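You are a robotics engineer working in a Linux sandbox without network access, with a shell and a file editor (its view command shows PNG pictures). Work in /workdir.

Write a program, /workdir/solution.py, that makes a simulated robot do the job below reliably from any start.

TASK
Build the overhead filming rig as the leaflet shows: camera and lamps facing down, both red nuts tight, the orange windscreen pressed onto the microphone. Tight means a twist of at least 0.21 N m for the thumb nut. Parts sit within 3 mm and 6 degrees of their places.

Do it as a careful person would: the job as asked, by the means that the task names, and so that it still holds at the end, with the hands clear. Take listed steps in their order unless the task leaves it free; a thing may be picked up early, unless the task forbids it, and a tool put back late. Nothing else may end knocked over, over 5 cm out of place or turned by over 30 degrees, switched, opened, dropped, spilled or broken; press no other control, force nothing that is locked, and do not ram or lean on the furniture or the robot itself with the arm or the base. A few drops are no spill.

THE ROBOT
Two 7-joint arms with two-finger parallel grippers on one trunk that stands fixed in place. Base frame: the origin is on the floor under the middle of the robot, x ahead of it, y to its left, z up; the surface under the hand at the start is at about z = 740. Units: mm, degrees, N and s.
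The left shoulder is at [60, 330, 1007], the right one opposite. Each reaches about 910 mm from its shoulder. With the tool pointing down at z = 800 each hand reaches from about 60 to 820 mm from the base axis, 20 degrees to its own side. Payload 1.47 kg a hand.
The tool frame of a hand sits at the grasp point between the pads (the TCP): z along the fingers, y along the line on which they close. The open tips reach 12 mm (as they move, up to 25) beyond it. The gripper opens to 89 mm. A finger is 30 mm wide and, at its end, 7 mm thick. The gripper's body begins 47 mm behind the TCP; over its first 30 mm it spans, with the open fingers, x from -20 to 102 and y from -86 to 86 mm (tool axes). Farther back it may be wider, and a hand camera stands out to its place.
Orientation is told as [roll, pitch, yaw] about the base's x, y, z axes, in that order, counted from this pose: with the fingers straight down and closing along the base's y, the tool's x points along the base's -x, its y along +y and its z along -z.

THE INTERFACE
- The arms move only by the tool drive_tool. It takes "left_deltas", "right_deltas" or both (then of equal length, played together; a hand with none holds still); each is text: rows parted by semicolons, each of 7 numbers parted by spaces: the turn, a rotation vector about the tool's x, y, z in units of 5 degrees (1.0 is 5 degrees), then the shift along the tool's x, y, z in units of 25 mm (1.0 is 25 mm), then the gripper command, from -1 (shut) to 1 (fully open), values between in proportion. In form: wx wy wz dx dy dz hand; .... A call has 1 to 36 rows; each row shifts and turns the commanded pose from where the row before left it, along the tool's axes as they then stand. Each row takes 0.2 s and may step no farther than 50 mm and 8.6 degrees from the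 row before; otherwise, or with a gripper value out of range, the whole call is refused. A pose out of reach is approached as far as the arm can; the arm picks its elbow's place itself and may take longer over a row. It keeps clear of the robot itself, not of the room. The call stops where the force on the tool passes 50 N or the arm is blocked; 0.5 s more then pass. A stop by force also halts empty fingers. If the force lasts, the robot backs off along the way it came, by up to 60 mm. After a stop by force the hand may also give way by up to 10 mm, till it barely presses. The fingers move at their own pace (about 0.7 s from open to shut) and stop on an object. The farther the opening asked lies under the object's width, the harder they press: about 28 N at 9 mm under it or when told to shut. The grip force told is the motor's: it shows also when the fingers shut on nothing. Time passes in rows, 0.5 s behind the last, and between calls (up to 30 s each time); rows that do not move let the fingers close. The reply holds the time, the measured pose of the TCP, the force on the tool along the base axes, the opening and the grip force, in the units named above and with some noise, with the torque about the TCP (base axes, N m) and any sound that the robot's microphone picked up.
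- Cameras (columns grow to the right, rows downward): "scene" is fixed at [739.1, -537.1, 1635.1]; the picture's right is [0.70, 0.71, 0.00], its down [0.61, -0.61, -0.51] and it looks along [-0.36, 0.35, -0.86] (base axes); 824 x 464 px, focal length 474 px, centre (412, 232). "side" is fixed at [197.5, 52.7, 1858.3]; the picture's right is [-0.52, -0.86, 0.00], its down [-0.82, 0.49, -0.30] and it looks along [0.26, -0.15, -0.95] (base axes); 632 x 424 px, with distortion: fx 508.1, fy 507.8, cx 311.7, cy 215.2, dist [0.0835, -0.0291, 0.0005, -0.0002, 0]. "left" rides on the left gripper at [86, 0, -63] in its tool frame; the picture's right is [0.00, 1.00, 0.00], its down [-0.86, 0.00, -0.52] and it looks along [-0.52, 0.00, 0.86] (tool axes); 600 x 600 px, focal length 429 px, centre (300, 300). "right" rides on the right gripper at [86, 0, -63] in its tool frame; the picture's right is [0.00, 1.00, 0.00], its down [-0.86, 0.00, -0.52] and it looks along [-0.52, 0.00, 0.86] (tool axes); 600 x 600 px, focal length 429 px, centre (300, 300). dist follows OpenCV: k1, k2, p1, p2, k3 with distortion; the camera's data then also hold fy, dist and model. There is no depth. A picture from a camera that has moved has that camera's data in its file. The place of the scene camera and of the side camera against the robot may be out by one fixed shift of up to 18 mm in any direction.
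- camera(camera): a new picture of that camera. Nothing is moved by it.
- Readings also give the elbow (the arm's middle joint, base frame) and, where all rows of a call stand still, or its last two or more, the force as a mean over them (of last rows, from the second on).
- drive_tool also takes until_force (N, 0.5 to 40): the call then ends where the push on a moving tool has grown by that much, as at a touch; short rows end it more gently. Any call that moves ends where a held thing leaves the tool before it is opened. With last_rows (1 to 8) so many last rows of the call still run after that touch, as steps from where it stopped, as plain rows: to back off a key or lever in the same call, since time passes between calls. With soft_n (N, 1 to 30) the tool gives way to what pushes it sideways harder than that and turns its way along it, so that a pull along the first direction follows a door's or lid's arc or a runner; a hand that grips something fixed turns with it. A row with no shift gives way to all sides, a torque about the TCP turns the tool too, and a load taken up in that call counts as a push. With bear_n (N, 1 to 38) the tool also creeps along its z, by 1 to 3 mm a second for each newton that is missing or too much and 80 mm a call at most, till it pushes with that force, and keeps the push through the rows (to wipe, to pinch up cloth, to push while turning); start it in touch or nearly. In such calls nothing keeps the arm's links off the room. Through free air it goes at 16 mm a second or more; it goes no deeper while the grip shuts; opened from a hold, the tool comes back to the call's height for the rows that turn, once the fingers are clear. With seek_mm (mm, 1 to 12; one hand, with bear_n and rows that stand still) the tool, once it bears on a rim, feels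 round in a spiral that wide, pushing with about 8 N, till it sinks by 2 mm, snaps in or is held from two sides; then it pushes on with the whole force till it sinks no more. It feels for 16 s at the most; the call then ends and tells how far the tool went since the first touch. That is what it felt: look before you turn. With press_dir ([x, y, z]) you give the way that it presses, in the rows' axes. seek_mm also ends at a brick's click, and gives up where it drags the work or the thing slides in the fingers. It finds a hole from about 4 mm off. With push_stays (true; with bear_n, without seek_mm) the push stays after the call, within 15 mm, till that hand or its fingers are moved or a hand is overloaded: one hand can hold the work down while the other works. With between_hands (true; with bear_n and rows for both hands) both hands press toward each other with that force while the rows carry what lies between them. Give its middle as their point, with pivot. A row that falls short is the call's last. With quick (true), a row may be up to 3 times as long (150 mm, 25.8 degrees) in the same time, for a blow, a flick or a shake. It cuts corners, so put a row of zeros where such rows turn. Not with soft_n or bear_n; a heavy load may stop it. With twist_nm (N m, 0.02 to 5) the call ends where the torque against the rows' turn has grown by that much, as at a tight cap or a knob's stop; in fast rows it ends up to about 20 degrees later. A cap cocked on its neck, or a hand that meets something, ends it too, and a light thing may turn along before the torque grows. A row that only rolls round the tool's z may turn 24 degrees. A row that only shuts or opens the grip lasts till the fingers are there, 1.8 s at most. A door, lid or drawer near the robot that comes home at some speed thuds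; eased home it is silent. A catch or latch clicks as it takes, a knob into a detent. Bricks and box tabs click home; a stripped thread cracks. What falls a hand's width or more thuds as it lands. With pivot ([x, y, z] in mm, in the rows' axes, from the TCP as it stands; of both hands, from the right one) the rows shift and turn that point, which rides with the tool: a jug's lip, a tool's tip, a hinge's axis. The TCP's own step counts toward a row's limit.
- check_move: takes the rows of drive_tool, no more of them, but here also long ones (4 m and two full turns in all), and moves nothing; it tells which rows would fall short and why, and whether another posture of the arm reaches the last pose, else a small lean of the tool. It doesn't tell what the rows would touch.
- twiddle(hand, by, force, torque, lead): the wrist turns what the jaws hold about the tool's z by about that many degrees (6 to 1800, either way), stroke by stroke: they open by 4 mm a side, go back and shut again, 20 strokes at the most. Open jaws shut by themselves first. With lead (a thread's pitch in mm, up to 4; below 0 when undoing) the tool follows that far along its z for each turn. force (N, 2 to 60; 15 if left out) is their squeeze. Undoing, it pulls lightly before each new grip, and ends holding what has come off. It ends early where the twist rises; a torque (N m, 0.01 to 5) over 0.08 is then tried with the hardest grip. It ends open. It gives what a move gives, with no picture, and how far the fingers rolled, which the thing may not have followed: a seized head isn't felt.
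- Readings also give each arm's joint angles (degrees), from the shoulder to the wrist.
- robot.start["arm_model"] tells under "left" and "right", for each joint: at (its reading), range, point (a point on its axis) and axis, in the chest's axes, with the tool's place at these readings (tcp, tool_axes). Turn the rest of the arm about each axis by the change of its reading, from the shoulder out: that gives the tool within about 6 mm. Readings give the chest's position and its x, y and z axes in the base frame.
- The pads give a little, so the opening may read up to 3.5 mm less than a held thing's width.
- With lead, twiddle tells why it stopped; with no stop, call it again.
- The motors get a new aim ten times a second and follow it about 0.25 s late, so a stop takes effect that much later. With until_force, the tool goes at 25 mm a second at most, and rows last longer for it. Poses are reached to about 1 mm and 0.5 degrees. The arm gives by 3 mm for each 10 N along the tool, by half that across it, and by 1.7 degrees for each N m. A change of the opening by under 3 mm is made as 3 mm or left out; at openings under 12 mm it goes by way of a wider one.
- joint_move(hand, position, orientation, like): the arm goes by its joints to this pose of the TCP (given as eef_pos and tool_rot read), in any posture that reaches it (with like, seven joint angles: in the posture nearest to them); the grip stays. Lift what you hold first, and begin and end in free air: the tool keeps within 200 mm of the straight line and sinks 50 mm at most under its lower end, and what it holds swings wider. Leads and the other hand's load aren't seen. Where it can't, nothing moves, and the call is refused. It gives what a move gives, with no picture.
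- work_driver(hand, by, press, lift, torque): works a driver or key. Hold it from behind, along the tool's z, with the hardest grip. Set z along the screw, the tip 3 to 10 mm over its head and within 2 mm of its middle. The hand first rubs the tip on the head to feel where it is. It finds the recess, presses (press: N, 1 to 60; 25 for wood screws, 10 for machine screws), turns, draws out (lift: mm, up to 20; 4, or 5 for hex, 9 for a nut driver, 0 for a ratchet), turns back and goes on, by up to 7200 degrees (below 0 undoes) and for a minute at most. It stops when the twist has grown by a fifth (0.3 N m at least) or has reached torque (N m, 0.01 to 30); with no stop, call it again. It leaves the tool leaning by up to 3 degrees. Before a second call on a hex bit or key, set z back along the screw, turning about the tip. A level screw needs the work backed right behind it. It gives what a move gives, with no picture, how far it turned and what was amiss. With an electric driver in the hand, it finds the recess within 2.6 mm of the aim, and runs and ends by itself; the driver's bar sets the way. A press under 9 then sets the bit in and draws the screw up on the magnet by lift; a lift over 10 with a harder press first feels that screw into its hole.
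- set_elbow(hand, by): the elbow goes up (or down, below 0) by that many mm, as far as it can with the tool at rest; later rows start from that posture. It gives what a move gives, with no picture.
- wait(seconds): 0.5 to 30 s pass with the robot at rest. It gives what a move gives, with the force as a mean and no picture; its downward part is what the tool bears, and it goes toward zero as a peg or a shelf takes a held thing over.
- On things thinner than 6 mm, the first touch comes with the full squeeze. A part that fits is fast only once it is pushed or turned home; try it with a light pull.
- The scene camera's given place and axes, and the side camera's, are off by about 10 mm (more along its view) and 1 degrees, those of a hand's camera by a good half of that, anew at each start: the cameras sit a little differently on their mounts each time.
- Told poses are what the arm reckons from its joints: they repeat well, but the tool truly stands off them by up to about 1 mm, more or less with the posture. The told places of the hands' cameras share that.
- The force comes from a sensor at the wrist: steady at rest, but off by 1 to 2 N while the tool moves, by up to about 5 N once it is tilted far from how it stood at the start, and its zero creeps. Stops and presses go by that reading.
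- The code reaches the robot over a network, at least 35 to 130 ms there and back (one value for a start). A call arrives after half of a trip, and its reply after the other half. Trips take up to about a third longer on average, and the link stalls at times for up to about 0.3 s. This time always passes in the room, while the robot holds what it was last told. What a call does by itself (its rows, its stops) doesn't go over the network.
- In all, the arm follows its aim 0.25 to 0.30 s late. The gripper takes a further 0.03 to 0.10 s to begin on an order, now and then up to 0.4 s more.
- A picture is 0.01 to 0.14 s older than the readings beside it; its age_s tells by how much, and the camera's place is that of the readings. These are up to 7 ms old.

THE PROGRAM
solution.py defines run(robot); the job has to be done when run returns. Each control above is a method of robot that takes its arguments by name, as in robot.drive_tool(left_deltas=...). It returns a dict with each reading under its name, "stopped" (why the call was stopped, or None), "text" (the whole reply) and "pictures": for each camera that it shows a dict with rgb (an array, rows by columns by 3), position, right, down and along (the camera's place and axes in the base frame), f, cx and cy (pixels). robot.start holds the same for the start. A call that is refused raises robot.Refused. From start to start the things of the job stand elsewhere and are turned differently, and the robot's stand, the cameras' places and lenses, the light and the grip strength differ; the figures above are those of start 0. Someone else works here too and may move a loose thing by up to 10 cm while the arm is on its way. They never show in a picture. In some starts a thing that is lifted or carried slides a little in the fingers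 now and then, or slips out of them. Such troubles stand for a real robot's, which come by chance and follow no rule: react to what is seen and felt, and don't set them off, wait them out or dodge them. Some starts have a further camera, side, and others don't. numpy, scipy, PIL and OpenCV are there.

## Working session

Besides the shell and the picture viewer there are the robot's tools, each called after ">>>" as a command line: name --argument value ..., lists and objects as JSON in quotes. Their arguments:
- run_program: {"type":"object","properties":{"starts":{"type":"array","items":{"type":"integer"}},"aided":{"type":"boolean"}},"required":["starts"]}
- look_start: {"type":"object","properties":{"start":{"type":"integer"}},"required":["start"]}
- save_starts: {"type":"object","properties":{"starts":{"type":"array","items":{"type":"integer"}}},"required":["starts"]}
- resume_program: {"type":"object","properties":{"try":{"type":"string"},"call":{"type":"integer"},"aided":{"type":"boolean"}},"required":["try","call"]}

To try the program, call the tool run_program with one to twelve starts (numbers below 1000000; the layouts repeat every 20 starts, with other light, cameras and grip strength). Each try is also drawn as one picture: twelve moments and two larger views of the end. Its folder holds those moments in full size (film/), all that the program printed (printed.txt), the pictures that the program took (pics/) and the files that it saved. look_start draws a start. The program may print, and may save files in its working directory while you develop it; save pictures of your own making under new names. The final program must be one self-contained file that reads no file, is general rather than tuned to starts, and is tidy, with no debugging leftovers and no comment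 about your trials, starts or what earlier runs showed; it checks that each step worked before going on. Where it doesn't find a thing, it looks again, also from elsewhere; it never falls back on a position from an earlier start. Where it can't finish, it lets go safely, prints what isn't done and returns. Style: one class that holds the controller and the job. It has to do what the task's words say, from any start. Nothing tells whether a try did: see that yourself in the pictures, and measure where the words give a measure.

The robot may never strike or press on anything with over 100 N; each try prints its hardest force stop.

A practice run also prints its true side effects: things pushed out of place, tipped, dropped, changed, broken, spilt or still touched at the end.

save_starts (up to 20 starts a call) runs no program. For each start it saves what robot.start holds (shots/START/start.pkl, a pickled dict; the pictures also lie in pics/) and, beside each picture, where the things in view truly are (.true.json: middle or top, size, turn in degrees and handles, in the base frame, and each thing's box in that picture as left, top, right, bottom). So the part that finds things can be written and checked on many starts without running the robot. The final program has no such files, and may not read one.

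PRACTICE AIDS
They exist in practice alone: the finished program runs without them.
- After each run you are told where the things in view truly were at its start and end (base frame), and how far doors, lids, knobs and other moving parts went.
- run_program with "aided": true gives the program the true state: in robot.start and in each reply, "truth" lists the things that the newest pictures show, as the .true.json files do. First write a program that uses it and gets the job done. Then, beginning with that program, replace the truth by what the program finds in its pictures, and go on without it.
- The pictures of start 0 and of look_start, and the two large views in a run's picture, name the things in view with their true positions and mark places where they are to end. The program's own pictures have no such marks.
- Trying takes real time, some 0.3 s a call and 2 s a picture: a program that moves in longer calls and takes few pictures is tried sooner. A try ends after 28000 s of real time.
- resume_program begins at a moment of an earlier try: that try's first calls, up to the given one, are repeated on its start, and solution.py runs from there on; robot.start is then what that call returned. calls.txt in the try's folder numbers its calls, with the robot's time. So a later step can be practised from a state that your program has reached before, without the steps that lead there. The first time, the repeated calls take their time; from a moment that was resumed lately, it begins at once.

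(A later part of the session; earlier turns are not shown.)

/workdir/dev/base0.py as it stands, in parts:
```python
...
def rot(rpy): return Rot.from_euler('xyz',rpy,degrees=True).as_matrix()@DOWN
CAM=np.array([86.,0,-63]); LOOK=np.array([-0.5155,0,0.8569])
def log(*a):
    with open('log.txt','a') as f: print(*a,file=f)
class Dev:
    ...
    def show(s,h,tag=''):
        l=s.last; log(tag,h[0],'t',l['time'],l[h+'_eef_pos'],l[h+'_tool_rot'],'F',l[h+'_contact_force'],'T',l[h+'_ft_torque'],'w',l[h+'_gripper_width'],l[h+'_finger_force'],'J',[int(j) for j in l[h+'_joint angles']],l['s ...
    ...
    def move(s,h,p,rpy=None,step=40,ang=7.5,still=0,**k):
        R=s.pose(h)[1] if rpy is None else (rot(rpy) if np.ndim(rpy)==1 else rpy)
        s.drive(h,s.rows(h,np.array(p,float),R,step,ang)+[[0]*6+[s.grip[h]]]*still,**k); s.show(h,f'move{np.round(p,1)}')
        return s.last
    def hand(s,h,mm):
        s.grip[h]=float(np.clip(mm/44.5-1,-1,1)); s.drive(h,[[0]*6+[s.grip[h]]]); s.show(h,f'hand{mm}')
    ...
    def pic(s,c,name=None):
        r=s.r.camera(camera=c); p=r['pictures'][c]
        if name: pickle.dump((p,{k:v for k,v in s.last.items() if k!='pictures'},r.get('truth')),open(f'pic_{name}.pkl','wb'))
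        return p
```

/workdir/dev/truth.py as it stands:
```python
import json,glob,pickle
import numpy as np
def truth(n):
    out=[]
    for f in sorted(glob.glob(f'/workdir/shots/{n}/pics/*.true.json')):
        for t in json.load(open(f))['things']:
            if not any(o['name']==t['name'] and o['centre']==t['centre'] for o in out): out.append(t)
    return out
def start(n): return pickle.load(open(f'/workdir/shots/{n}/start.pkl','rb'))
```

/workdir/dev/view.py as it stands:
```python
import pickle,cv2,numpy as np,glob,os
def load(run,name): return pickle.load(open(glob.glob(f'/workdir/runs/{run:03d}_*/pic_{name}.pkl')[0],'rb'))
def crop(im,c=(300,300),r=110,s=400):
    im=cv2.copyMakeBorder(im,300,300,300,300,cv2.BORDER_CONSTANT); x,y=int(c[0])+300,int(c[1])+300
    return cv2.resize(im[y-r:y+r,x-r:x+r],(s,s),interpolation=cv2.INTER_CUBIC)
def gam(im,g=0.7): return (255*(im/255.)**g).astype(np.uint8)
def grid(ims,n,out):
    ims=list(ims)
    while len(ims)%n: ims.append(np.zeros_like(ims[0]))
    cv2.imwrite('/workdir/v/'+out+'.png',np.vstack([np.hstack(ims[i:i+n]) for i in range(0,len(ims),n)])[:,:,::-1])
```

```bash
cd /workdir; python3 - <<'E'
import sys; sys.path.insert(0,'dev')
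from truth import *
for n in range(20):
    A=truth(n);B=truth(n+20)
    diff=[(t['name'],t['centre'],t['yaw']) for t in B if not any(o['name']==t['name'] and o['centre']==t['centre'] for o in A) and 'tray' not in t['name']]
    a=start(n);b=start(n+20)
    print(n,diff,a['left_eef_pos'],b['left_eef_pos'],[(k,round(v['f']),v['rgb'].shape[:2],'dist' in v) for k,v in b['pictures'].items()], a['pictures']['left']['f'])
E
python3 - <<'E'
import sys; sys.path.insert(0,'/workdir/dev')
from truth import *
from scipy.spatial.transform import Rotation as Rot
# zero-configuration geometry of both arms
for n in (0,7):
  for h in('left','right'):
    m=start(n)['arm_model'][h]
    P=np.array(m['point']+[m['tcp']]);A=np.array(m['axis']);T=np.array(m['tool_axes']).T
    for j in range(7):
        R=Rot.from_rotvec(A[j]/np.linalg.norm(A[j])*np.radians(-m['at'][j])).as_matrix()
        P[j+1:]=(P[j+1:]-P[j])@R.T+P[j];A[j+1:]=A[j+1:]@R.T;T=R@T
    if n==0: print(h,np.round(P,1).tolist(),np.round(A,2).tolist(),np.round(T,2).tolist())
print([ (start(n)['left_joint angles'][6],start(n)['right_joint angles'][6]) for n in range(20)])
E
```

```text
0 [] [520.7, 21.3, 1052.7] [462.2, 21.5, 1008.1] [('scene', 637, (464, 824), False), ('right', 429, (600, 600), False), ('left', 429, (600, 600), False), ('side', 563, (424, 632), True)] 429.4
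1 [] [454.1, 244.8, 988.9] [427.1, 178.3, 1044.5] [('scene', 605, (464, 824), False), ('right', 429, (600, 600), False), ('left', 429, (600, 600), False), ('side', 407, (424, 632), True)] 429.4
2 [] [418.9, 196.5, 1013.0] [492.9, 204.6, 992.1] [('scene', 637, (464, 824), False), ('right', 429, (600, 600), False), ('left', 429, (600, 600), False), ('side', 455, (424, 632), True)] 429.4
3 [('filming plate', [633.0, 74.0, 764.0], -178.0), ('lamp diffuser', [450.0, -206.0, 756.0], -90.0), ('puck lamp', [555.0, -206.0, 764.0], -90.0), ('thumb nut', [318.0, 350.0, 752.0], -91.0), ('thumb nut', [317.0, 282.0, 752.0], -91.0)] [444.0, 130.0, 1031.7] [376.5, 108.3, 1090.1] [('scene', 429, (464, 824), False), ('right', 429, (600, 600), False), ('left', 429, (600, 600), False), ('side', 563, (424, 632), True)] 429.4
4 [] [461.9, -27.9, 1033.6] [462.9, -11.1, 1078.5] [('scene', 486, (464, 824), False), ('right', 429, (600, 600), False), ('left', 429, (600, 600), False), ('side', 563, (424, 632), True)] 429.4
5 [('square post', [605.0, 307.0, 833.0], -92.0), ('puck lamp', [600.0, -230.0, 764.0], -87.0), ('square post', [604.0, 242.0, 833.0], -92.0), ('lamp diffuser', [499.0, -310.0, 756.0], -87.0), ('puck lamp', [604.0, -305.0, 764.0], -87.0), ('sound recorder', [555.0, -382.0, 770.0], 3.0), ('thumb nut', [381.0, 318.0, 752.0], -92.0)] [381.0, 90.4, 1085.2] [446.4, 122.0, 996.4] [('scene', 637, (464, 824), False), ('right', 429, (600, 600), False), ('left', 429, (600, 600), False), ('side', 511, (424, 632), True)] 429.4
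6 [('filming plate', [543.0, -92.0, 764.0], 1.0), ('lamp diffuser', [541.0, -275.0, 756.0], -89.0), ('square post', [663.0, 102.0, 833.0], -94.0), ('video camera', [442.0, -297.0, 765.0], -89.0), ('camera battery', [444.0, -412.0, 759.0], -89.0)] [388.7, 44.8, 1082.1] [461.8, 26.2, 1061.8] [('scene', 474, (464, 824), False), ('right', 429, (600, 600), False), ('left', 429, (600, 600), False), ('side', 520, (424, 632), True)] 429.4
7 [] [435.0, 157.9, 1055.4] [435.3, 158.0, 1006.2] [('scene', 637, (464, 824), False), ('right', 429, (600, 600), False), ('left', 429, (600, 600), False), ('side', 413, (424, 632), True)] 429.4
8 [] [454.3, 88.7, 1049.8] [385.6, 69.7, 1085.5] [('scene', 476, (464, 824), False), ('right', 429, (600, 600), False), ('left', 429, (600, 600), False), ('side', 543, (424, 632), True)] 429.4
9 [('microphone', [432.0, 240.0, 784.0], -92.0), ('thumb nut', [300.0, 315.0, 752.0], -92.0)] [384.6, 72.0, 1066.1] [383.3, 81.3, 1070.5] [('scene', 489, (464, 824), False), ('right', 429, (600, 600), False), ('left', 429, (600, 600), False), ('side', 563, (424, 632), True)] 429.4
10 [] [428.7, 175.4, 1034.1] [459.9, 199.4, 1038.6] [('scene', 477, (464, 824), False), ('right', 429, (600, 600), False), ('left', 429, (600, 600), False), ('side', 533, (424, 632), True)] 429.4
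11 [] [378.0, 98.4, 1080.0] [381.5, 88.1, 1059.9] [('scene', 493, (464, 824), False), ('right', 429, (600, 600), False), ('left', 429, (600, 600), False), ('side', 424, (424, 632), True)] 429.4
12 [('video camera', [453.0, -290.0, 765.0], -92.0), ('thumb nut', [430.0, 275.0, 752.0], -92.0), ('microphone windscreen', [515.0, 268.0, 761.0], -92.0)] [455.6, 80.9, 990.0] [390.6, 36.2, 1090.9] [('scene', 473, (464, 824), False), ('right', 429, (600, 600), False), ('left', 429, (600, 600), False), ('side', 333, (424, 632), True)] 429.4
13 [] [426.4, 180.1, 1067.1] [442.9, 133.9, 984.1] [('scene', 486, (464, 824), False), ('right', 429, (600, 600), False), ('left', 429, (600, 600), False), ('side', 563, (424, 632), True)] 429.4
14 [] [451.7, 102.3, 996.7] [455.8, 79.0, 1049.4] [('scene', 637, (464, 824), False), ('right', 429, (600, 600), False), ('left', 429, (600, 600), False), ('side', 403, (424, 632), True)] 429.4
15 [] [595.8, 238.8, 990.0] [440.0, 143.0, 1041.4] [('scene', 637, (464, 824), False), ('right', 429, (600, 600), False), ('left', 429, (600, 600), False), ('side', 361, (424, 632), True)] 429.4
16 [('camera bridge', [508.0, 504.0, 763.0], 179.0), ('square post', [569.0, 314.0, 833.0], -82.0), ('thumb nut', [346.0, 284.0, 752.0], -82.0)] [431.2, 168.9, 1065.1] [379.5, 96.2, 1082.7] [('scene', 496, (464, 824), False), ('right', 429, (600, 600), False), ('left', 429, (600, 600), False), ('side', 559, (424, 632), True)] 429.4
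17 [('square post', [710.0, 242.0, 833.0], -89.0), ('square post', [711.0, 177.0, 833.0], -89.0), ('camera battery', [501.0, -461.0, 759.0], -89.0), ('sound recorder', [654.0, -475.0, 770.0], 1.0), ('microphone', [621.0, 175.0, 784.0], -89.0), ('thumb nut', [486.0, 175.0, 752.0], -89.0), ('microphone windscreen', [570.0, 240.0, 761.0], -89.0)] [462.6, 0.8, 1081.1] [463.4, 1.0, 1043.7] [('scene', 637, (464, 824), False), ('right', 429, (600, 600), False), ('left', 429, (600, 600), False), ('side', 377, (424, 632), True)] 429.4
18 [] [441.1, 139.6, 1057.3] [452.4, 96.2, 1005.5] [('scene', 637, (464, 824), False), ('right', 429, (600, 600), False), ('left', 429, (600, 600), False), ('side', 563, (424, 632), True)] 429.4
19 [] [455.9, 81.9, 1015.9] [461.3, 38.1, 1017.4] [('scene', 637, (464, 824), False), ('right', 429, (600, 600), False), ('left', 429, (600, 600), False), ('side', 486, (424, 632), True)] 429.4
left [[60.0, 330.0, 0.0], [60.0, 330.0, 0.0], [60.0, 330.0, 293.0], [112.5, 329.9, 293.0], [35.1, 330.0, 635.5], [35.1, 330.0, 635.5], [-40.9, 330.0, 732.5], [-40.9, 330.0, 882.3]] [[0.0, 0.0, -1.0], [-0.0, 1.0, 0.0], [-0.0, 0.0, -1.0], [-0.0, 1.0, -0.0], [-0.0, 0.0, -1.0], [-0.0, 1.0, -0.0], [-0.0, 0.0, -1.0]] [[-1.0, 0.0, 0.0], [-0.0, -1.0, -0.0], [0.0, -0.0, 1.0]]
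right [[60.0, -330.0, 0.0], [60.0, -330.0, 0.0], [60.0, -330.0, 293.0], [112.5, -330.0, 293.0], [35.1, -330.1, 635.4], [35.1, -330.1, 635.4], [-40.9, -330.1, 732.4], [-40.9, -330.1, 882.2]] [[0.0, 0.0, 1.0], [0.0, 1.0, 0.0], [0.0, 0.0, 1.0], [0.0, 1.0, -0.0], [0.0, -0.0, 1.0], [0.0, 1.0, -0.0], [0.0, 0.0, 1.0]] [[-1.0, -0.0, 0.0], [0.0, -1.0, 0.0], [0.0, 0.0, 1.0]]
[(-140.9, 153.8), (-146.7, -139.0), (-154.8, -139.7), (-149.5, -138.3), (-135.6, 148.6), (-140.5, -130.8), (-140.0, 150.2), (-152.5, -139.1), (-148.6, -148.0), (-141.3, 157.0), (-153.7, -135.1), (-142.5, -139.5), (-147.9, 151.5), (-153.9, -137.1), (-150.0, -138.2), (-162.4, -138.9), (-153.2, -152.7), (-139.2, -154.4), (-150.3, 140.0), (-147.9, -144.9)]
```

```bash
cd /workdir; python3 - <<'E'
import sys; sys.path.insert(0,'/workdir/dev')
from truth import *
def need(h,p):
    S=np.array([60,330 if h=='L' else -330,1007.]);Q=np.array(p)+[0,0,247]-S
    return int(np.hypot(np.hypot(Q[0],Q[1])-76,Q[2]))
for n in range(20):
    T=truth(n);P=[t for t in T if t['name']=='filming plate'][0];a=np.radians(P['yaw']);R=np.array([[np.cos(a),-np.sin(a)],[np.sin(a),np.cos(a)]])
    w=lambda x,y,z:[*(R@[x,y]+P['centre'][:2]),z]
    f=lambda p:f"{need('L',p)}/{need('R',p)}"
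    pk=lambda nm,h,z:max(need(h,[*t['centre'][:2],z]) for t in T if t['name']==nm)
    print(f"{n:2d} {P['centre'][:2]} {P['yaw']:6}",'mic',f(w(105,-72,850)),'rec',f(w(-95,-72,830)),'nutA',f(w(125,25,950)),'nutB',f(w(-125,25,950)),'lamp',f(w(65,25,990)),f(w(-65,25,990)),'mid',f(w(0,25,990)),'| post',pk('square post','L',930),'lampsrc',pk('puck lamp','R',800),'postR',pk('square post','R',930),'nutR',pk('thumb nut','R',760))
E
```

```text
 0 [450.0, -28.0] -176.0 mic 341/395 rec 484/540 nutA 441/357 nutB 593/548 lamp 488/418 565/514 mid 524/464 | post 453 lampsrc 361 postR 655 nutR 512
 1 [535.0, 110.0]   -6.0 mic 578/605 rec 397/460 nutA 592/702 nutB 373/552 lamp 552/674 442/596 mid 496/633 | post 545 lampsrc 563 postR 891 nutR 755
 2 [574.0, 115.0]   83.0 mic 541/735 rec 584/596 nutA 475/712 nutB 539/533 lamp 498/678 531/586 mid 511/630 | post 570 lampsrc 556 postR 905 nutR 770
 3 [633.0, 75.0] -178.0 mic 435/594 rec 617/747 nutA 493/543 nutB 701/746 lamp 555/603 661/706 mid 607/654 | post 441 lampsrc 437 postR 769 nutR 650
 4 [451.0, -71.0]  -11.0 mic 617/442 rec 464/283 nutA 609/538 nutB 415/385 lamp 574/512 475/434 mid 523/470 | post 491 lampsrc 420 postR 700 nutR 536
 5 [501.0, 27.0]  -97.0 mic 467/377 rec 361/526 nutA 578/469 nutB 477/631 lamp 562/519 510/601 mid 533/558 | post 504 lampsrc 475 postR 781 nutR 646
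 6 [543.0, -91.0]    1.0 mic 696/544 rec 557/353 nutA 675/617 nutB 496/413 lamp 641/579 550/476 mid 594/526 | post 593 lampsrc 514 postR 728 nutR 566
 7 [448.0, 49.0]  -91.0 mic 430/353 rec 299/500 nutA 536/448 nutB 413/607 lamp 516/497 453/578 mid 482/536 | post 474 lampsrc 431 postR 798 nutR 709
 8 [629.0, -72.0]  -93.0 mic 633/449 rec 515/544 nutA 738/559 nutB 615/663 lamp 715/591 652/644 mid 681/615 | post 623 lampsrc 573 postR 787 nutR 611
 9 [444.0, 19.0]  -88.0 mic 457/333 rec 310/467 nutA 557/437 nutB 415/579 lamp 532/482 460/554 mid 494/516 | post 430 lampsrc 387 postR 727 nutR 612
10 [624.0, 115.0] -179.0 mic 414/619 rec 600/764 nutA 466/563 nutB 680/756 lamp 531/620 639/719 mid 584/668 | post 495 lampsrc 477 postR 831 nutR 711
11 [526.0, 63.0]  -89.0 mic 476/422 rec 359/553 nutA 585/521 nutB 472/664 lamp 566/564 508/637 mid 534/599 | post 503 lampsrc 488 postR 849 nutR 735
12 [585.0, -38.0]  -94.0 mic 577/419 rec 461/532 nutA 683/525 nutB 566/648 lamp 662/563 602/626 mid 630/592 | post 558 lampsrc 525 postR 782 nutR 633
13 [460.0, 47.0] -176.0 mic 301/461 rec 460/596 nutA 393/411 nutB 562/593 lamp 447/468 532/560 mid 487/512 | post 464 lampsrc 453 postR 772 nutR 642
14 [443.0, 30.0]  -83.0 mic 458/343 rec 301/466 nutA 554/451 nutB 400/581 lamp 527/492 449/558 mid 486/523 | post 459 lampsrc 424 postR 759 nutR 662
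15 [550.0, 72.0]    6.0 mic 611/622 rec 456/444 nutA 604/703 nutB 409/511 lamp 569/666 470/568 mid 518/616 | post 543 lampsrc 548 postR 831 nutR 715
16 [512.0, 66.0]  -86.0 mic 471/415 rec 343/541 nutA 577/517 nutB 453/653 lamp 555/558 492/628 mid 521/591 | post 465 lampsrc 449 postR 808 nutR 658
17 [591.0, -108.0]  166.0 mic 495/480 rec 678/622 nutA 549/431 nutB 760/621 lamp 611/490 719/586 mid 664/536 | post 615 lampsrc 575 postR 807 nutR 636
18 [652.0, 74.0]    7.0 mic 701/714 rec 538/528 nutA 695/787 nutB 488/578 lamp 656/746 550/639 mid 602/691 | post 619 lampsrc 568 postR 872 nutR 715
19 [626.0, -27.0]  -94.0 mic 598/460 rec 491/570 nutA 706/565 nutB 598/686 lamp 687/601 631/664 mid 656/630 | post 604 lampsrc 574 postR 813 nutR 649
```

```bash
cd /workdir; cat dev/base0.py > solution.py; cat >> solution.py <<'E'
def aim(target,dist,R): return np.array(target)-R@LOOK*dist-R@CAM
def run(robot):
    d=Dev(robot)
    for y in (90,180): d.move('left',[480,200,1080],[0,0,y],still=2)
    d.last=robot.set_elbow(hand='left',by=200); d.show('left','elbow'); log(d.last['text'])
    for y in (45,90): d.move('right',[450,-330,1100],[0,0,y],still=2)
    d.last=robot.set_elbow(hand='right',by=200); d.show('right','elbow')
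    d.move('right',[450,-330,1100],[0,0,180],still=2)
    d.move('right',[450,-330,1100],[0,0,270],still=2)
    # camera level, looking along +y
    R=Rot.from_euler('x',121,degrees=True).as_matrix()@rot([0,0,270])
    d.move('right',[450,-250,1150],Rot.from_euler('x',60,degrees=True).as_matrix()@rot([0,0,270]),still=2)
    d.move('right',aim([480,200,1170],400,R),R,still=3)
    for y in (180,225,270,135,90):
        d.move('left',[480,200,1080],[0,0,y],still=3); d.pic('right',f'g{y}')
    for w in (50,25,0):
        d.hand('left',w); d.pic('right',f'w{w}'); d.pic('left',f'own{w}')
    d.pic('scene','scene')
E
```

```text
(no output)
```

>>> run_program --starts '[0]'

```text
start 0: the program ran to its end; ended at 44 s after 30 calls; force stops 0; side effects: none; picture: runs/005_start0/film.png
truly, at the start (base frame, mm): filming plate middle [450.0, -28.0, 764.0], turned -176.0 degrees; camera bridge middle [477.0, 367.0, 757.0], turned 1.0 degrees; square post middle [520.0, 210.0, 833.0], turned -89.0 degrees; lamp diffuser middle [383.0, -296.0, 756.0], turned -85.0 degrees; puck lamp middle [488.0, -287.0, 764.0], turned -85.0 degrees; square post middle [521.0, 145.0, 833.0], turned -89.0 degrees; lamp diffuser middle [389.0, -371.0, 756.0], turned -85.0 degrees; puck lamp middle [494.0, -362.0, 764.0], turned -85.0 degrees; video camera middle [285.0, -324.0, 765.0], turned -85.0 degrees; camera battery middle [295.0, -439.0, 759.0], turned -85.0 degrees; sound recorder middle [449.0, -441.0, 770.0], turned 5.0 degrees; microphone middle [431.0, 143.0, 784.0], turned -89.0 degrees; thumb nut middle [294.0, 210.0, 752.0], turned -89.0 degrees; thumb nut middle [296.0, 142.0, 752.0], turned -89.0 degrees; microphone windscreen middle [380.0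, 207.0, 761.0], turned -89.0 degrees; camera tray middle [394.0, -370.0, 748.0], turned -85.0 degrees
truly, at the end (base frame, mm): filming plate middle [450.0, -28.0, 764.0], turned -176.0 degrees; camera bridge middle [477.0, 367.0, 757.0], turned 1.0 degrees; square post middle [520.0, 210.0, 833.0], turned -89.0 degrees; lamp diffuser middle [383.0, -296.0, 756.0], turned -85.0 degrees; puck lamp middle [488.0, -287.0, 764.0], turned -85.0 degrees; square post middle [521.0, 145.0, 833.0], turned -89.0 degrees; lamp diffuser middle [389.0, -371.0, 756.0], turned -85.0 degrees; puck lamp middle [494.0, -362.0, 764.0], turned -85.0 degrees; video camera middle [285.0, -324.0, 765.0], turned -85.0 degrees; camera battery middle [295.0, -439.0, 759.0], turned -85.0 degrees; sound recorder middle [449.0, -441.0, 770.0], turned 5.0 degrees; microphone middle [431.0, 143.0, 784.0], turned -89.0 degrees; thumb nut middle [294.0, 210.0, 752.0], turned -89.0 degrees; thumb nut middle [296.0, 142.0, 752.0], turned -89.0 degrees; microphone windscreen middle [380.0, 207.0, 761.0], turned -89.0 degrees; frame tray middle [409.0, 228.0, 754.0], turned -89.0 degrees
```

```bash
cd /workdir; grep -v '^\(left\|right\|chest\|time\)' runs/005_start0/log.txt | sed -e 's/F \[.*T \[[^]]*\]//' | cut -c1-200 | head -14; python3 - <<'E'
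import sys; sys.path.insert(0,'dev')
from view import *
ims=[]
for n in('g180','g270','g90','g225','w50','w0'):
    p,l,_=load(5,n); im=gam(p['rgb']).copy()
    # grid in the vertical plane through the left TCP
    c=np.array(l['left_eef_pos'])
    def pr(x):
        d=x-p['position']; z=d@p['along']; return (int(300+p['f']*(d@p['right'])/z),int(300+p['f']*(d@p['down'])/z))
    for a in range(-150,151,50):
        for b in range(0,301,50): cv2.circle(im,pr(c+[a,0,b]),2,(255,0,0),-1)
    ims.append(cv2.rotate(im,cv2.ROTATE_180)[60:450,130:480])
grid([cv2.resize(i,None,fx=1.6,fy=1.6,interpolation=cv2.INTER_CUBIC) for i in ims],3,'a')
E
```

```text
move[ 480  200 1080] l t 3.4 [479.6, 199.9, 1080.0] [-0.3, 0.1, 90.0]  w 88.8 0.2 J [0, -8, 15, 107, 2, 80, -74] 
move[ 480  200 1080] l t 7.0 [479.9, 200.0, 1080.3] [0.2, -0.1, 179.7]  w 88.8 0.1 J [-4, -8, 19, 106, 2, 81, 14] 
elbow l t 7.9 [479.9, 200.0, 1080.3] [0.2, -0.1, 179.7]  w 88.8 0.0 J [-4, -8, 19, 106, 2, 81, 14] 
move[ 450 -330 1100] r t 10.3 [450.0, -330.2, 1100.1] [0.0, 0.1, 45.1]  w 88.8 0.1 J [-47, -22, 38, 111, 13, 86, 122] 
move[ 450 -330 1100] r t 12.4 [450.0, -330.1, 1100.2] [0.0, 0.1, 90.1]  w 88.8 0.1 J [-38, -20, 31, 112, 10, 85, 80] 
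elbow r t 13.7 [450.1, -330.1, 1100.1] [0.0, 0.2, 90.1]  w 88.8 0.2 J [-17, -17, 14, 112, 4, 84, 85] 
move[ 450 -330 1100] r t 17.0 [450.1, -330.0, 1099.8] [-0.1, 0.1, 179.8]  w 88.8 0.1 J [-5, -16, 4, 112, 1, 84, -1] 
move[ 450 -330 1100] r t 20.6 [450.2, -329.9, 1099.9] [-0.1, 0.1, -90.0]  w 88.8 0.0 J [6, -16, -5, 112, -1, 84, -88] 
move[ 450 -250 1150] r t 23.2 [450.1, -250.3, 1150.6] [0.6, 60.1, -89.4]  w 88.8 0.2 J [7, -13, -24, 116, 51, 95, -109] 
move[ 480.  -101.7 1128.9] r t 26.2 [479.9, -101.7, 1128.1] [-179.3, 59.0, 90.4]  w 88.8 0.0 J [16, 11, -19, 133, 110, 118, -138] 
move[ 480  200 1080] l t 27.6 [480.0, 200.1, 1079.9] [-0.2, -0.5, -179.8]  w 88.8 0.2 J [-4, -7, 19, 106, 2, 81, 15] 
move[ 480  200 1080] l t 30.0 [479.6, 199.8, 1079.5] [0.3, 0.2, -135.0]  w 88.8 0.1 J [-6, -8, 21, 107, 3, 80, 59] 
move[ 480  200 1080] l t 32.7 [480.1, 200.4, 1080.2] [0.1, -0.2, -90.2]  w 88.8 0.0 J [-9, -8, 24, 106, 3, 80, 103] 
move[ 480  200 1080] l t 37.5 [480.4, 200.3, 1080.5] [-0.3, -0.2, 135.3]  w 88.8 0.2 J [0, -7, 15, 106, 1, 81, -29] 
```

View /workdir/v/a.png

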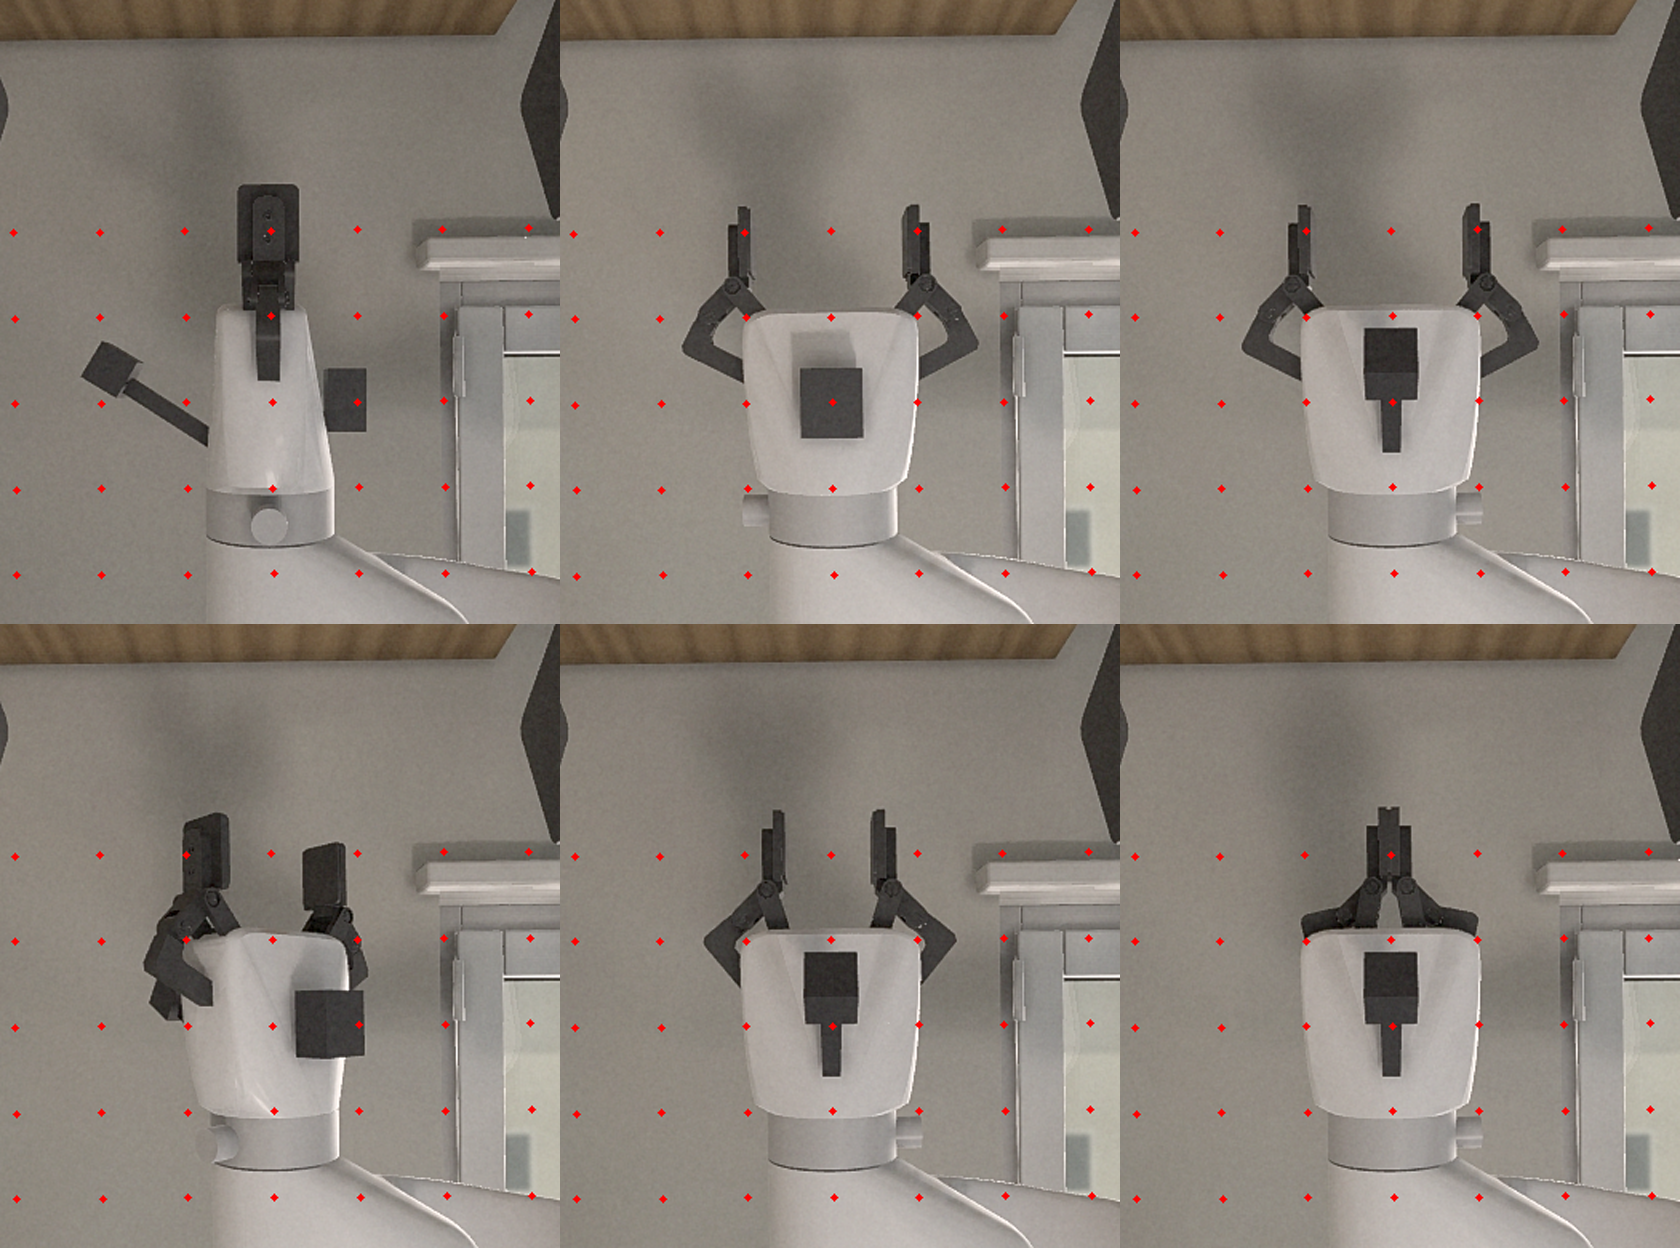

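```bash
cd /workdir; cat > dev/base1.py <<'E'
import numpy as np, cv2, pickle, time
from scipy.spatial.transform import Rotation as Rot
DOWN=np.diag([-1.,1,-1])
def rot(rpy): return Rot.from_euler('xyz',rpy,degrees=True).as_matrix()@DOWN
def eul(R): return Rot.from_matrix(R@DOWN).as_euler('xyz',degrees=True)
CAM=np.array([86.,0,-63]); LOOK=np.array([-0.5155,0,0.8569])
def log(*a):
    with open('log.txt','a') as f: print(*a,file=f)
def tip(w): return 12+np.sqrt(55**2-(w/2-9)**2)-42.04
class Dev:
    def __init__(s,robot):
        s.r=robot; s.last=robot.start; s.cmd={h:s.pose(h) for h in('left','right')}
        s.grip={h:(1.0 if robot.start[h+'_gripper_width']>85 else -1.0) for h in('left','right')}
    def pose(s,h): return np.array(s.last[h+'_eef_pos']),rot(s.last[h+'_tool_rot'])
    def show(s,h,tag=''):
        l=s.last; log(tag,h[0],'t',l['time'],l[h+'_eef_pos'],l[h+'_tool_rot'],'F',l[h+'_contact_force'],'T',l[h+'_ft_torque'],'w',l[h+'_gripper_width'],l[h+'_finger_force'],'J',[int(j) for j in l[h+'_joint angles']],l['stopped'] or '', *[f'{k}={v}' for k,v in l.items() if not k.startswith(('left','right','chest','time','text','stopped','pictures','truth','arm_model'))])
    def mid(s,h,p): return 180+np.degrees(np.arctan2(p[1]-(330 if h=='left' else -330),p[0]-60))
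    def rows(s,h,p,R,step=40,ang=7.5):
        p0,R0=s.cmd[h]; e0,e1=eul(R0),eul(R)
        ref=s.mid(h,p0)+s.last[h+'_joint angles'][6]*(1 if h=='left' else -1)
        e0[2]=ref+(e0[2]-ref+180)%360-180; ref=s.mid(h,p); e1[2]=ref+(e1[2]-ref+180)%360-180
        n=int(max(1,np.ceil(np.linalg.norm(p-p0)/step),np.ceil(np.linalg.norm(e1-e0)/ang)))
        out=[];Rk=R0
        for k in range(n):
            Rn=rot(e0+(e1-e0)*(k+1)/n)
            out.append([*np.degrees(Rot.from_matrix(Rk.T@Rn).as_rotvec())/5,*(Rk.T@(p-p0))/n/25,s.grip[h]]); Rk=Rn
        return out
    def drive(s,h,rows,**k):
        for i in range(0,len(rows),36):
            s.last=s.r.drive_tool(**{h+'_deltas':'; '.join(' '.join(f'{x:.5f}' for x in r) for r in rows[i:i+36])},**k)
            if s.last['stopped']: break
        return s.last
    def move(s,h,p,rpy=None,step=40,ang=7.5,still=0,**k):
        R=s.cmd[h][1] if rpy is None else (rot(rpy) if np.ndim(rpy)==1 else rpy); p=np.array(p,float)
        s.drive(h,s.rows(h,p,R,step,ang)+[[0]*6+[s.grip[h]]]*still,**k)
        q,Q=s.pose(h); s.show(h,f'move err {np.round(q-p,1)} {np.round(np.degrees(Rot.from_matrix(Q@R.T).as_rotvec()),1)}')
        s.cmd[h]=s.pose(h) if s.last['stopped'] else (p,R)
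        return s.last
    def hand(s,h,mm):
        s.grip[h]=float(np.clip(mm/44.5-1,-1,1)); s.drive(h,[[0]*6+[s.grip[h]]]); s.show(h,f'hand{mm}')
    def look(s,h,target,dist,rpy,name=None):
        R=rot(rpy); s.move(h,np.array(target)-R@LOOK*dist-R@CAM,rpy,still=2); return s.pic(h,name)
    def pic(s,c,name=None):
        r=s.r.camera(camera=c); p=r['pictures'][c]
        if name: pickle.dump((p,{k:v for k,v in s.last.items() if k!='pictures'},r.get('truth')),open(f'pic_{name}.pkl','wb'))
        return p
    def park(s,h): s.move(h,[300,400 if h=='left' else -400,1120],[0,0,180])
E
cat dev/base1.py > solution.py; cat >> solution.py <<'E'
def run(robot):
    d=Dev(robot)
    d.park('left'); d.park('right')
    for h in('right','left'):
        for i,(y,t) in enumerate([(180,31),(180,0),(130,10),(90,31),(90,0),(235,10),(270,31),(270,0)]):
            d.look(h,[450,-28,755],380,[0,t,y],f'P{h[0]}{i}')
        if h=='right':
            for name,t in dict(s1=[575,-45,780],s2=[327,-62,780],s3=[540,50,770],s4=[340,37,770]).items():
                d.look(h,t,200,[0,31,200],name+'_0'); d.look(h,t,200,[0,0,230],name+'_1'); d.look(h,t,220,[0,0,290 if name in('s3','s4') else 110],name+'_2')
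            d.move(h,[400,-300,1000],[0,0,180])
            for name,t in dict(cam=[285,-324,770],bat=[295,-439,760],rec=[449,-441,770],lamp=[494,-362,765],dif=[389,-371,757]).items():
                d.look(h,t,190,[0,31,180],name+'_0'); d.look(h,t,190,[0,0,130],name+'_1'); d.look(h,t,230,[0,-32,240],name+'_2')
        else:
            d.move(h,[350,150,1080],[0,0,180])
            for name,t in dict(nut=[295,175,755],wind=[380,207,765],mic=[431,143,800]).items():
                d.look(h,t,230,[0,31,90],name+'_0'); d.look(h,t,230,[0,0,60],name+'_1'); d.look(h,t,250,[0,-25,50],name+'_2')
            d.move(h,[400,150,1080],[0,0,90])
            for i,(y,t) in enumerate([(90,0),(180,31),(260,0),(270,-20)]): d.look(h,[520,177,900],230,[0,t,y],f'post_{i}')
            d.move(h,[450,350,1080],[0,0,180])
            for i,(y,t) in enumerate([(180,31),(180,0),(100,0),(260,10)]): d.look(h,[477,367,760],330,[0,t,y],f'bridge_{i}')
        d.move(h,[*d.cmd[h][0][:2],1100]); d.park(h)
E
```

```text
(no output)
```

>>> run_program --starts '[0]'

```text
start 0: the program ran to its end; ended at 208 s after 130 calls; force stops 0; side effects: none; picture: runs/006_start0/film.png
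truly, at the start (base frame, mm): filming plate middle [450.0, -28.0, 764.0], turned -176.0 degrees; camera bridge middle [477.0, 367.0, 757.0], turned 1.0 degrees; square post middle [520.0, 210.0, 833.0], turned -89.0 degrees; lamp diffuser middle [383.0, -296.0, 756.0], turned -85.0 degrees; puck lamp middle [488.0, -287.0, 764.0], turned -85.0 degrees; square post middle [521.0, 145.0, 833.0], turned -89.0 degrees; lamp diffuser middle [389.0, -371.0, 756.0], turned -85.0 degrees; puck lamp middle [494.0, -362.0, 764.0], turned -85.0 degrees; video camera middle [285.0, -324.0, 765.0], turned -85.0 degrees; camera battery middle [295.0, -439.0, 759.0], turned -85.0 degrees; sound recorder middle [449.0, -441.0, 770.0], turned 5.0 degrees; microphone middle [431.0, 143.0, 784.0], turned -89.0 degrees; thumb nut middle [294.0, 210.0, 752.0], turned -89.0 degrees; thumb nut middle [296.0, 142.0, 752.0], turned -89.0 degrees; microphone windscreen middle [380.0, 207.0, 761.0], turned -89.0 degrees; camera tray middle [394.0, -370.0, 748.0], turned -85.0 degrees
truly, at the end (base frame, mm): filming plate middle [450.0, -28.0, 764.0], turned -176.0 degrees; camera bridge middle [477.0, 367.0, 757.0], turned 1.0 degrees; square post middle [520.0, 210.0, 833.0], turned -89.0 degrees; lamp diffuser middle [383.0, -296.0, 756.0], turned -85.0 degrees; puck lamp middle [488.0, -287.0, 764.0], turned -85.0 degrees; square post middle [521.0, 145.0, 833.0], turned -89.0 degrees; lamp diffuser middle [389.0, -371.0, 756.0], turned -85.0 degrees; puck lamp middle [494.0, -362.0, 764.0], turned -85.0 degrees; video camera middle [285.0, -324.0, 765.0], turned -85.0 degrees; camera battery middle [295.0, -439.0, 759.0], turned -85.0 degrees; sound recorder middle [449.0,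 -441.0, 770.0], turned 5.0 degrees; microphone middle [431.0, 143.0, 784.0], turned -89.0 degrees; thumb nut middle [294.0, 210.0, 752.0], turned -89.0 degrees; thumb nut middle [296.0, 142.0, 752.0], turned -89.0 degrees; microphone windscreen middle [380.0, 207.0, 761.0], turned -89.0 degrees; camera tray middle [394.0, -370.0, 748.0], turned -85.0 degrees
```

```bash
cd /workdir; sed -e 's/ t [0-9.]* \[.*J/ J/' runs/006_start0/log.txt | cut -c10-110 | awk 'NR%3==0' | head -30; python3 - <<'E'
import sys; sys.path.insert(0,'dev')
from view import *
grid([gam(crop(load(6,n)[0]['rgb'],r=r,s=330)) for n,r in [('cam_2',85),('bat_2',70),('rec_2',90),('lamp_2',70),('dif_2',70),('nut_2',100),('wind_2',60),('mic_2',90),('mic_1',90),('post_3',130)]],5,'a')
E
```

```text
[0.1 0.1 0.9] [0.  0.1 0. ] r J [-11, -33, 53, 133, 8, 43, 37] 
[0.5 0.  0.3] [-0.1 -0.2  0. ] r J [24, 36, 44, 63, -40, 116, 150] 
[-0.4  0.3  0.7] [-0.1 -0.3 -0.2] r J [-19, -15, 37, 123, 43, 65, -90] 
[ 0.4 -0.2  1. ] [-0.1 -0.1  0. ] r J [0, 35, 38, 88, -24, 64, -6] 
[0.4 0.4 1.4] [ 0.2 -0.2  0.1] r J [54, -8, -9, 139, -1, 48, -3] 
[-0.1  0.6  1.9] [0.1 0.1 0. ] r J [23, 37, 21, 81, -14, 64, -3] 
[0.2 0.5 1.3] [ 0.4 -0.  -0.2] r J [16, 9, 36, 122, -7, 49, 8] 
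[51.9  8.2 46.2] [ 0.  10.1 -0.1] r J [-9, -79, 20, 181, 24, 57, -11] 
[50.5  8.8 44.9] [ 0.2 10.  -0. ] r J [-39, -59, 14, 176, 31, 47, -49] 
[49.8  8.9 17.7] [-0.1 10.3  0.1] r J [-61, -19, 48, 152, 45, 26, -49] 
[47.7  9.  10.7] [ 0. 10. -0.] r J [-138, 9, 133, 150, -16, 15, 8] 
[48.2  9.4 29.3] [ 0.2 10.2 -0. ] r J [-157, 36, 142, 167, -38, 26, 19] 
[90.5  9.4 10.3] [0.  9.7 0.1] r J [-142, -33, 145, 55, -9, 123, -62] 
[-0.5 -0.6  0.4] [-0.3  0.1  0. ] l J [-107, -44, 113, 66, 40, 91, 15] 
[-0.4 -0.5  0.8] [ 0.   0.  -0.3] l J [16, 37, 53, 70, -29, 86, -24] 
[0.4 0.4 0.6] [-0.1 -0.1  0.1] l J [0, -3, 31, 112, 2, 71, 120] 
[-0.5 -0.7  0.2] [-0.1  0.2  0.1] l J [52, -32, -12, 159, -8, 52, -73] 
[-0.6 -0.5 -0.7] [-0.2 -0.1 -0.1] l J [50, -22, -23, 149, -10, 51, -84] 
[-0.1  0.1 -0.3] [-0.3  0.1 -0.1] l J [57, -9, -25, 131, -4, 56, -85] 
[ 0.2 -0.  -1.2] [-0.1  0.2 -0.1] l J [50, 3, -29, 102, 2, 74, -69] 
[ 0.5 -0.1 -0.6] [-0.1  0.2 -0.3] l J [10, -2, -10, 114, 21, 70, 82] 
[ 0.3 -0.7 -1.3] [-0.2 -0.1 -0.1] l J [16, 6, -21, 108, 2, 66, -6] 
[ 0.4 -0.5 -1.2] [-0.1 -0.1 -0. ] l J [0, -11, -4, 108, -10, 80, 76] 
```

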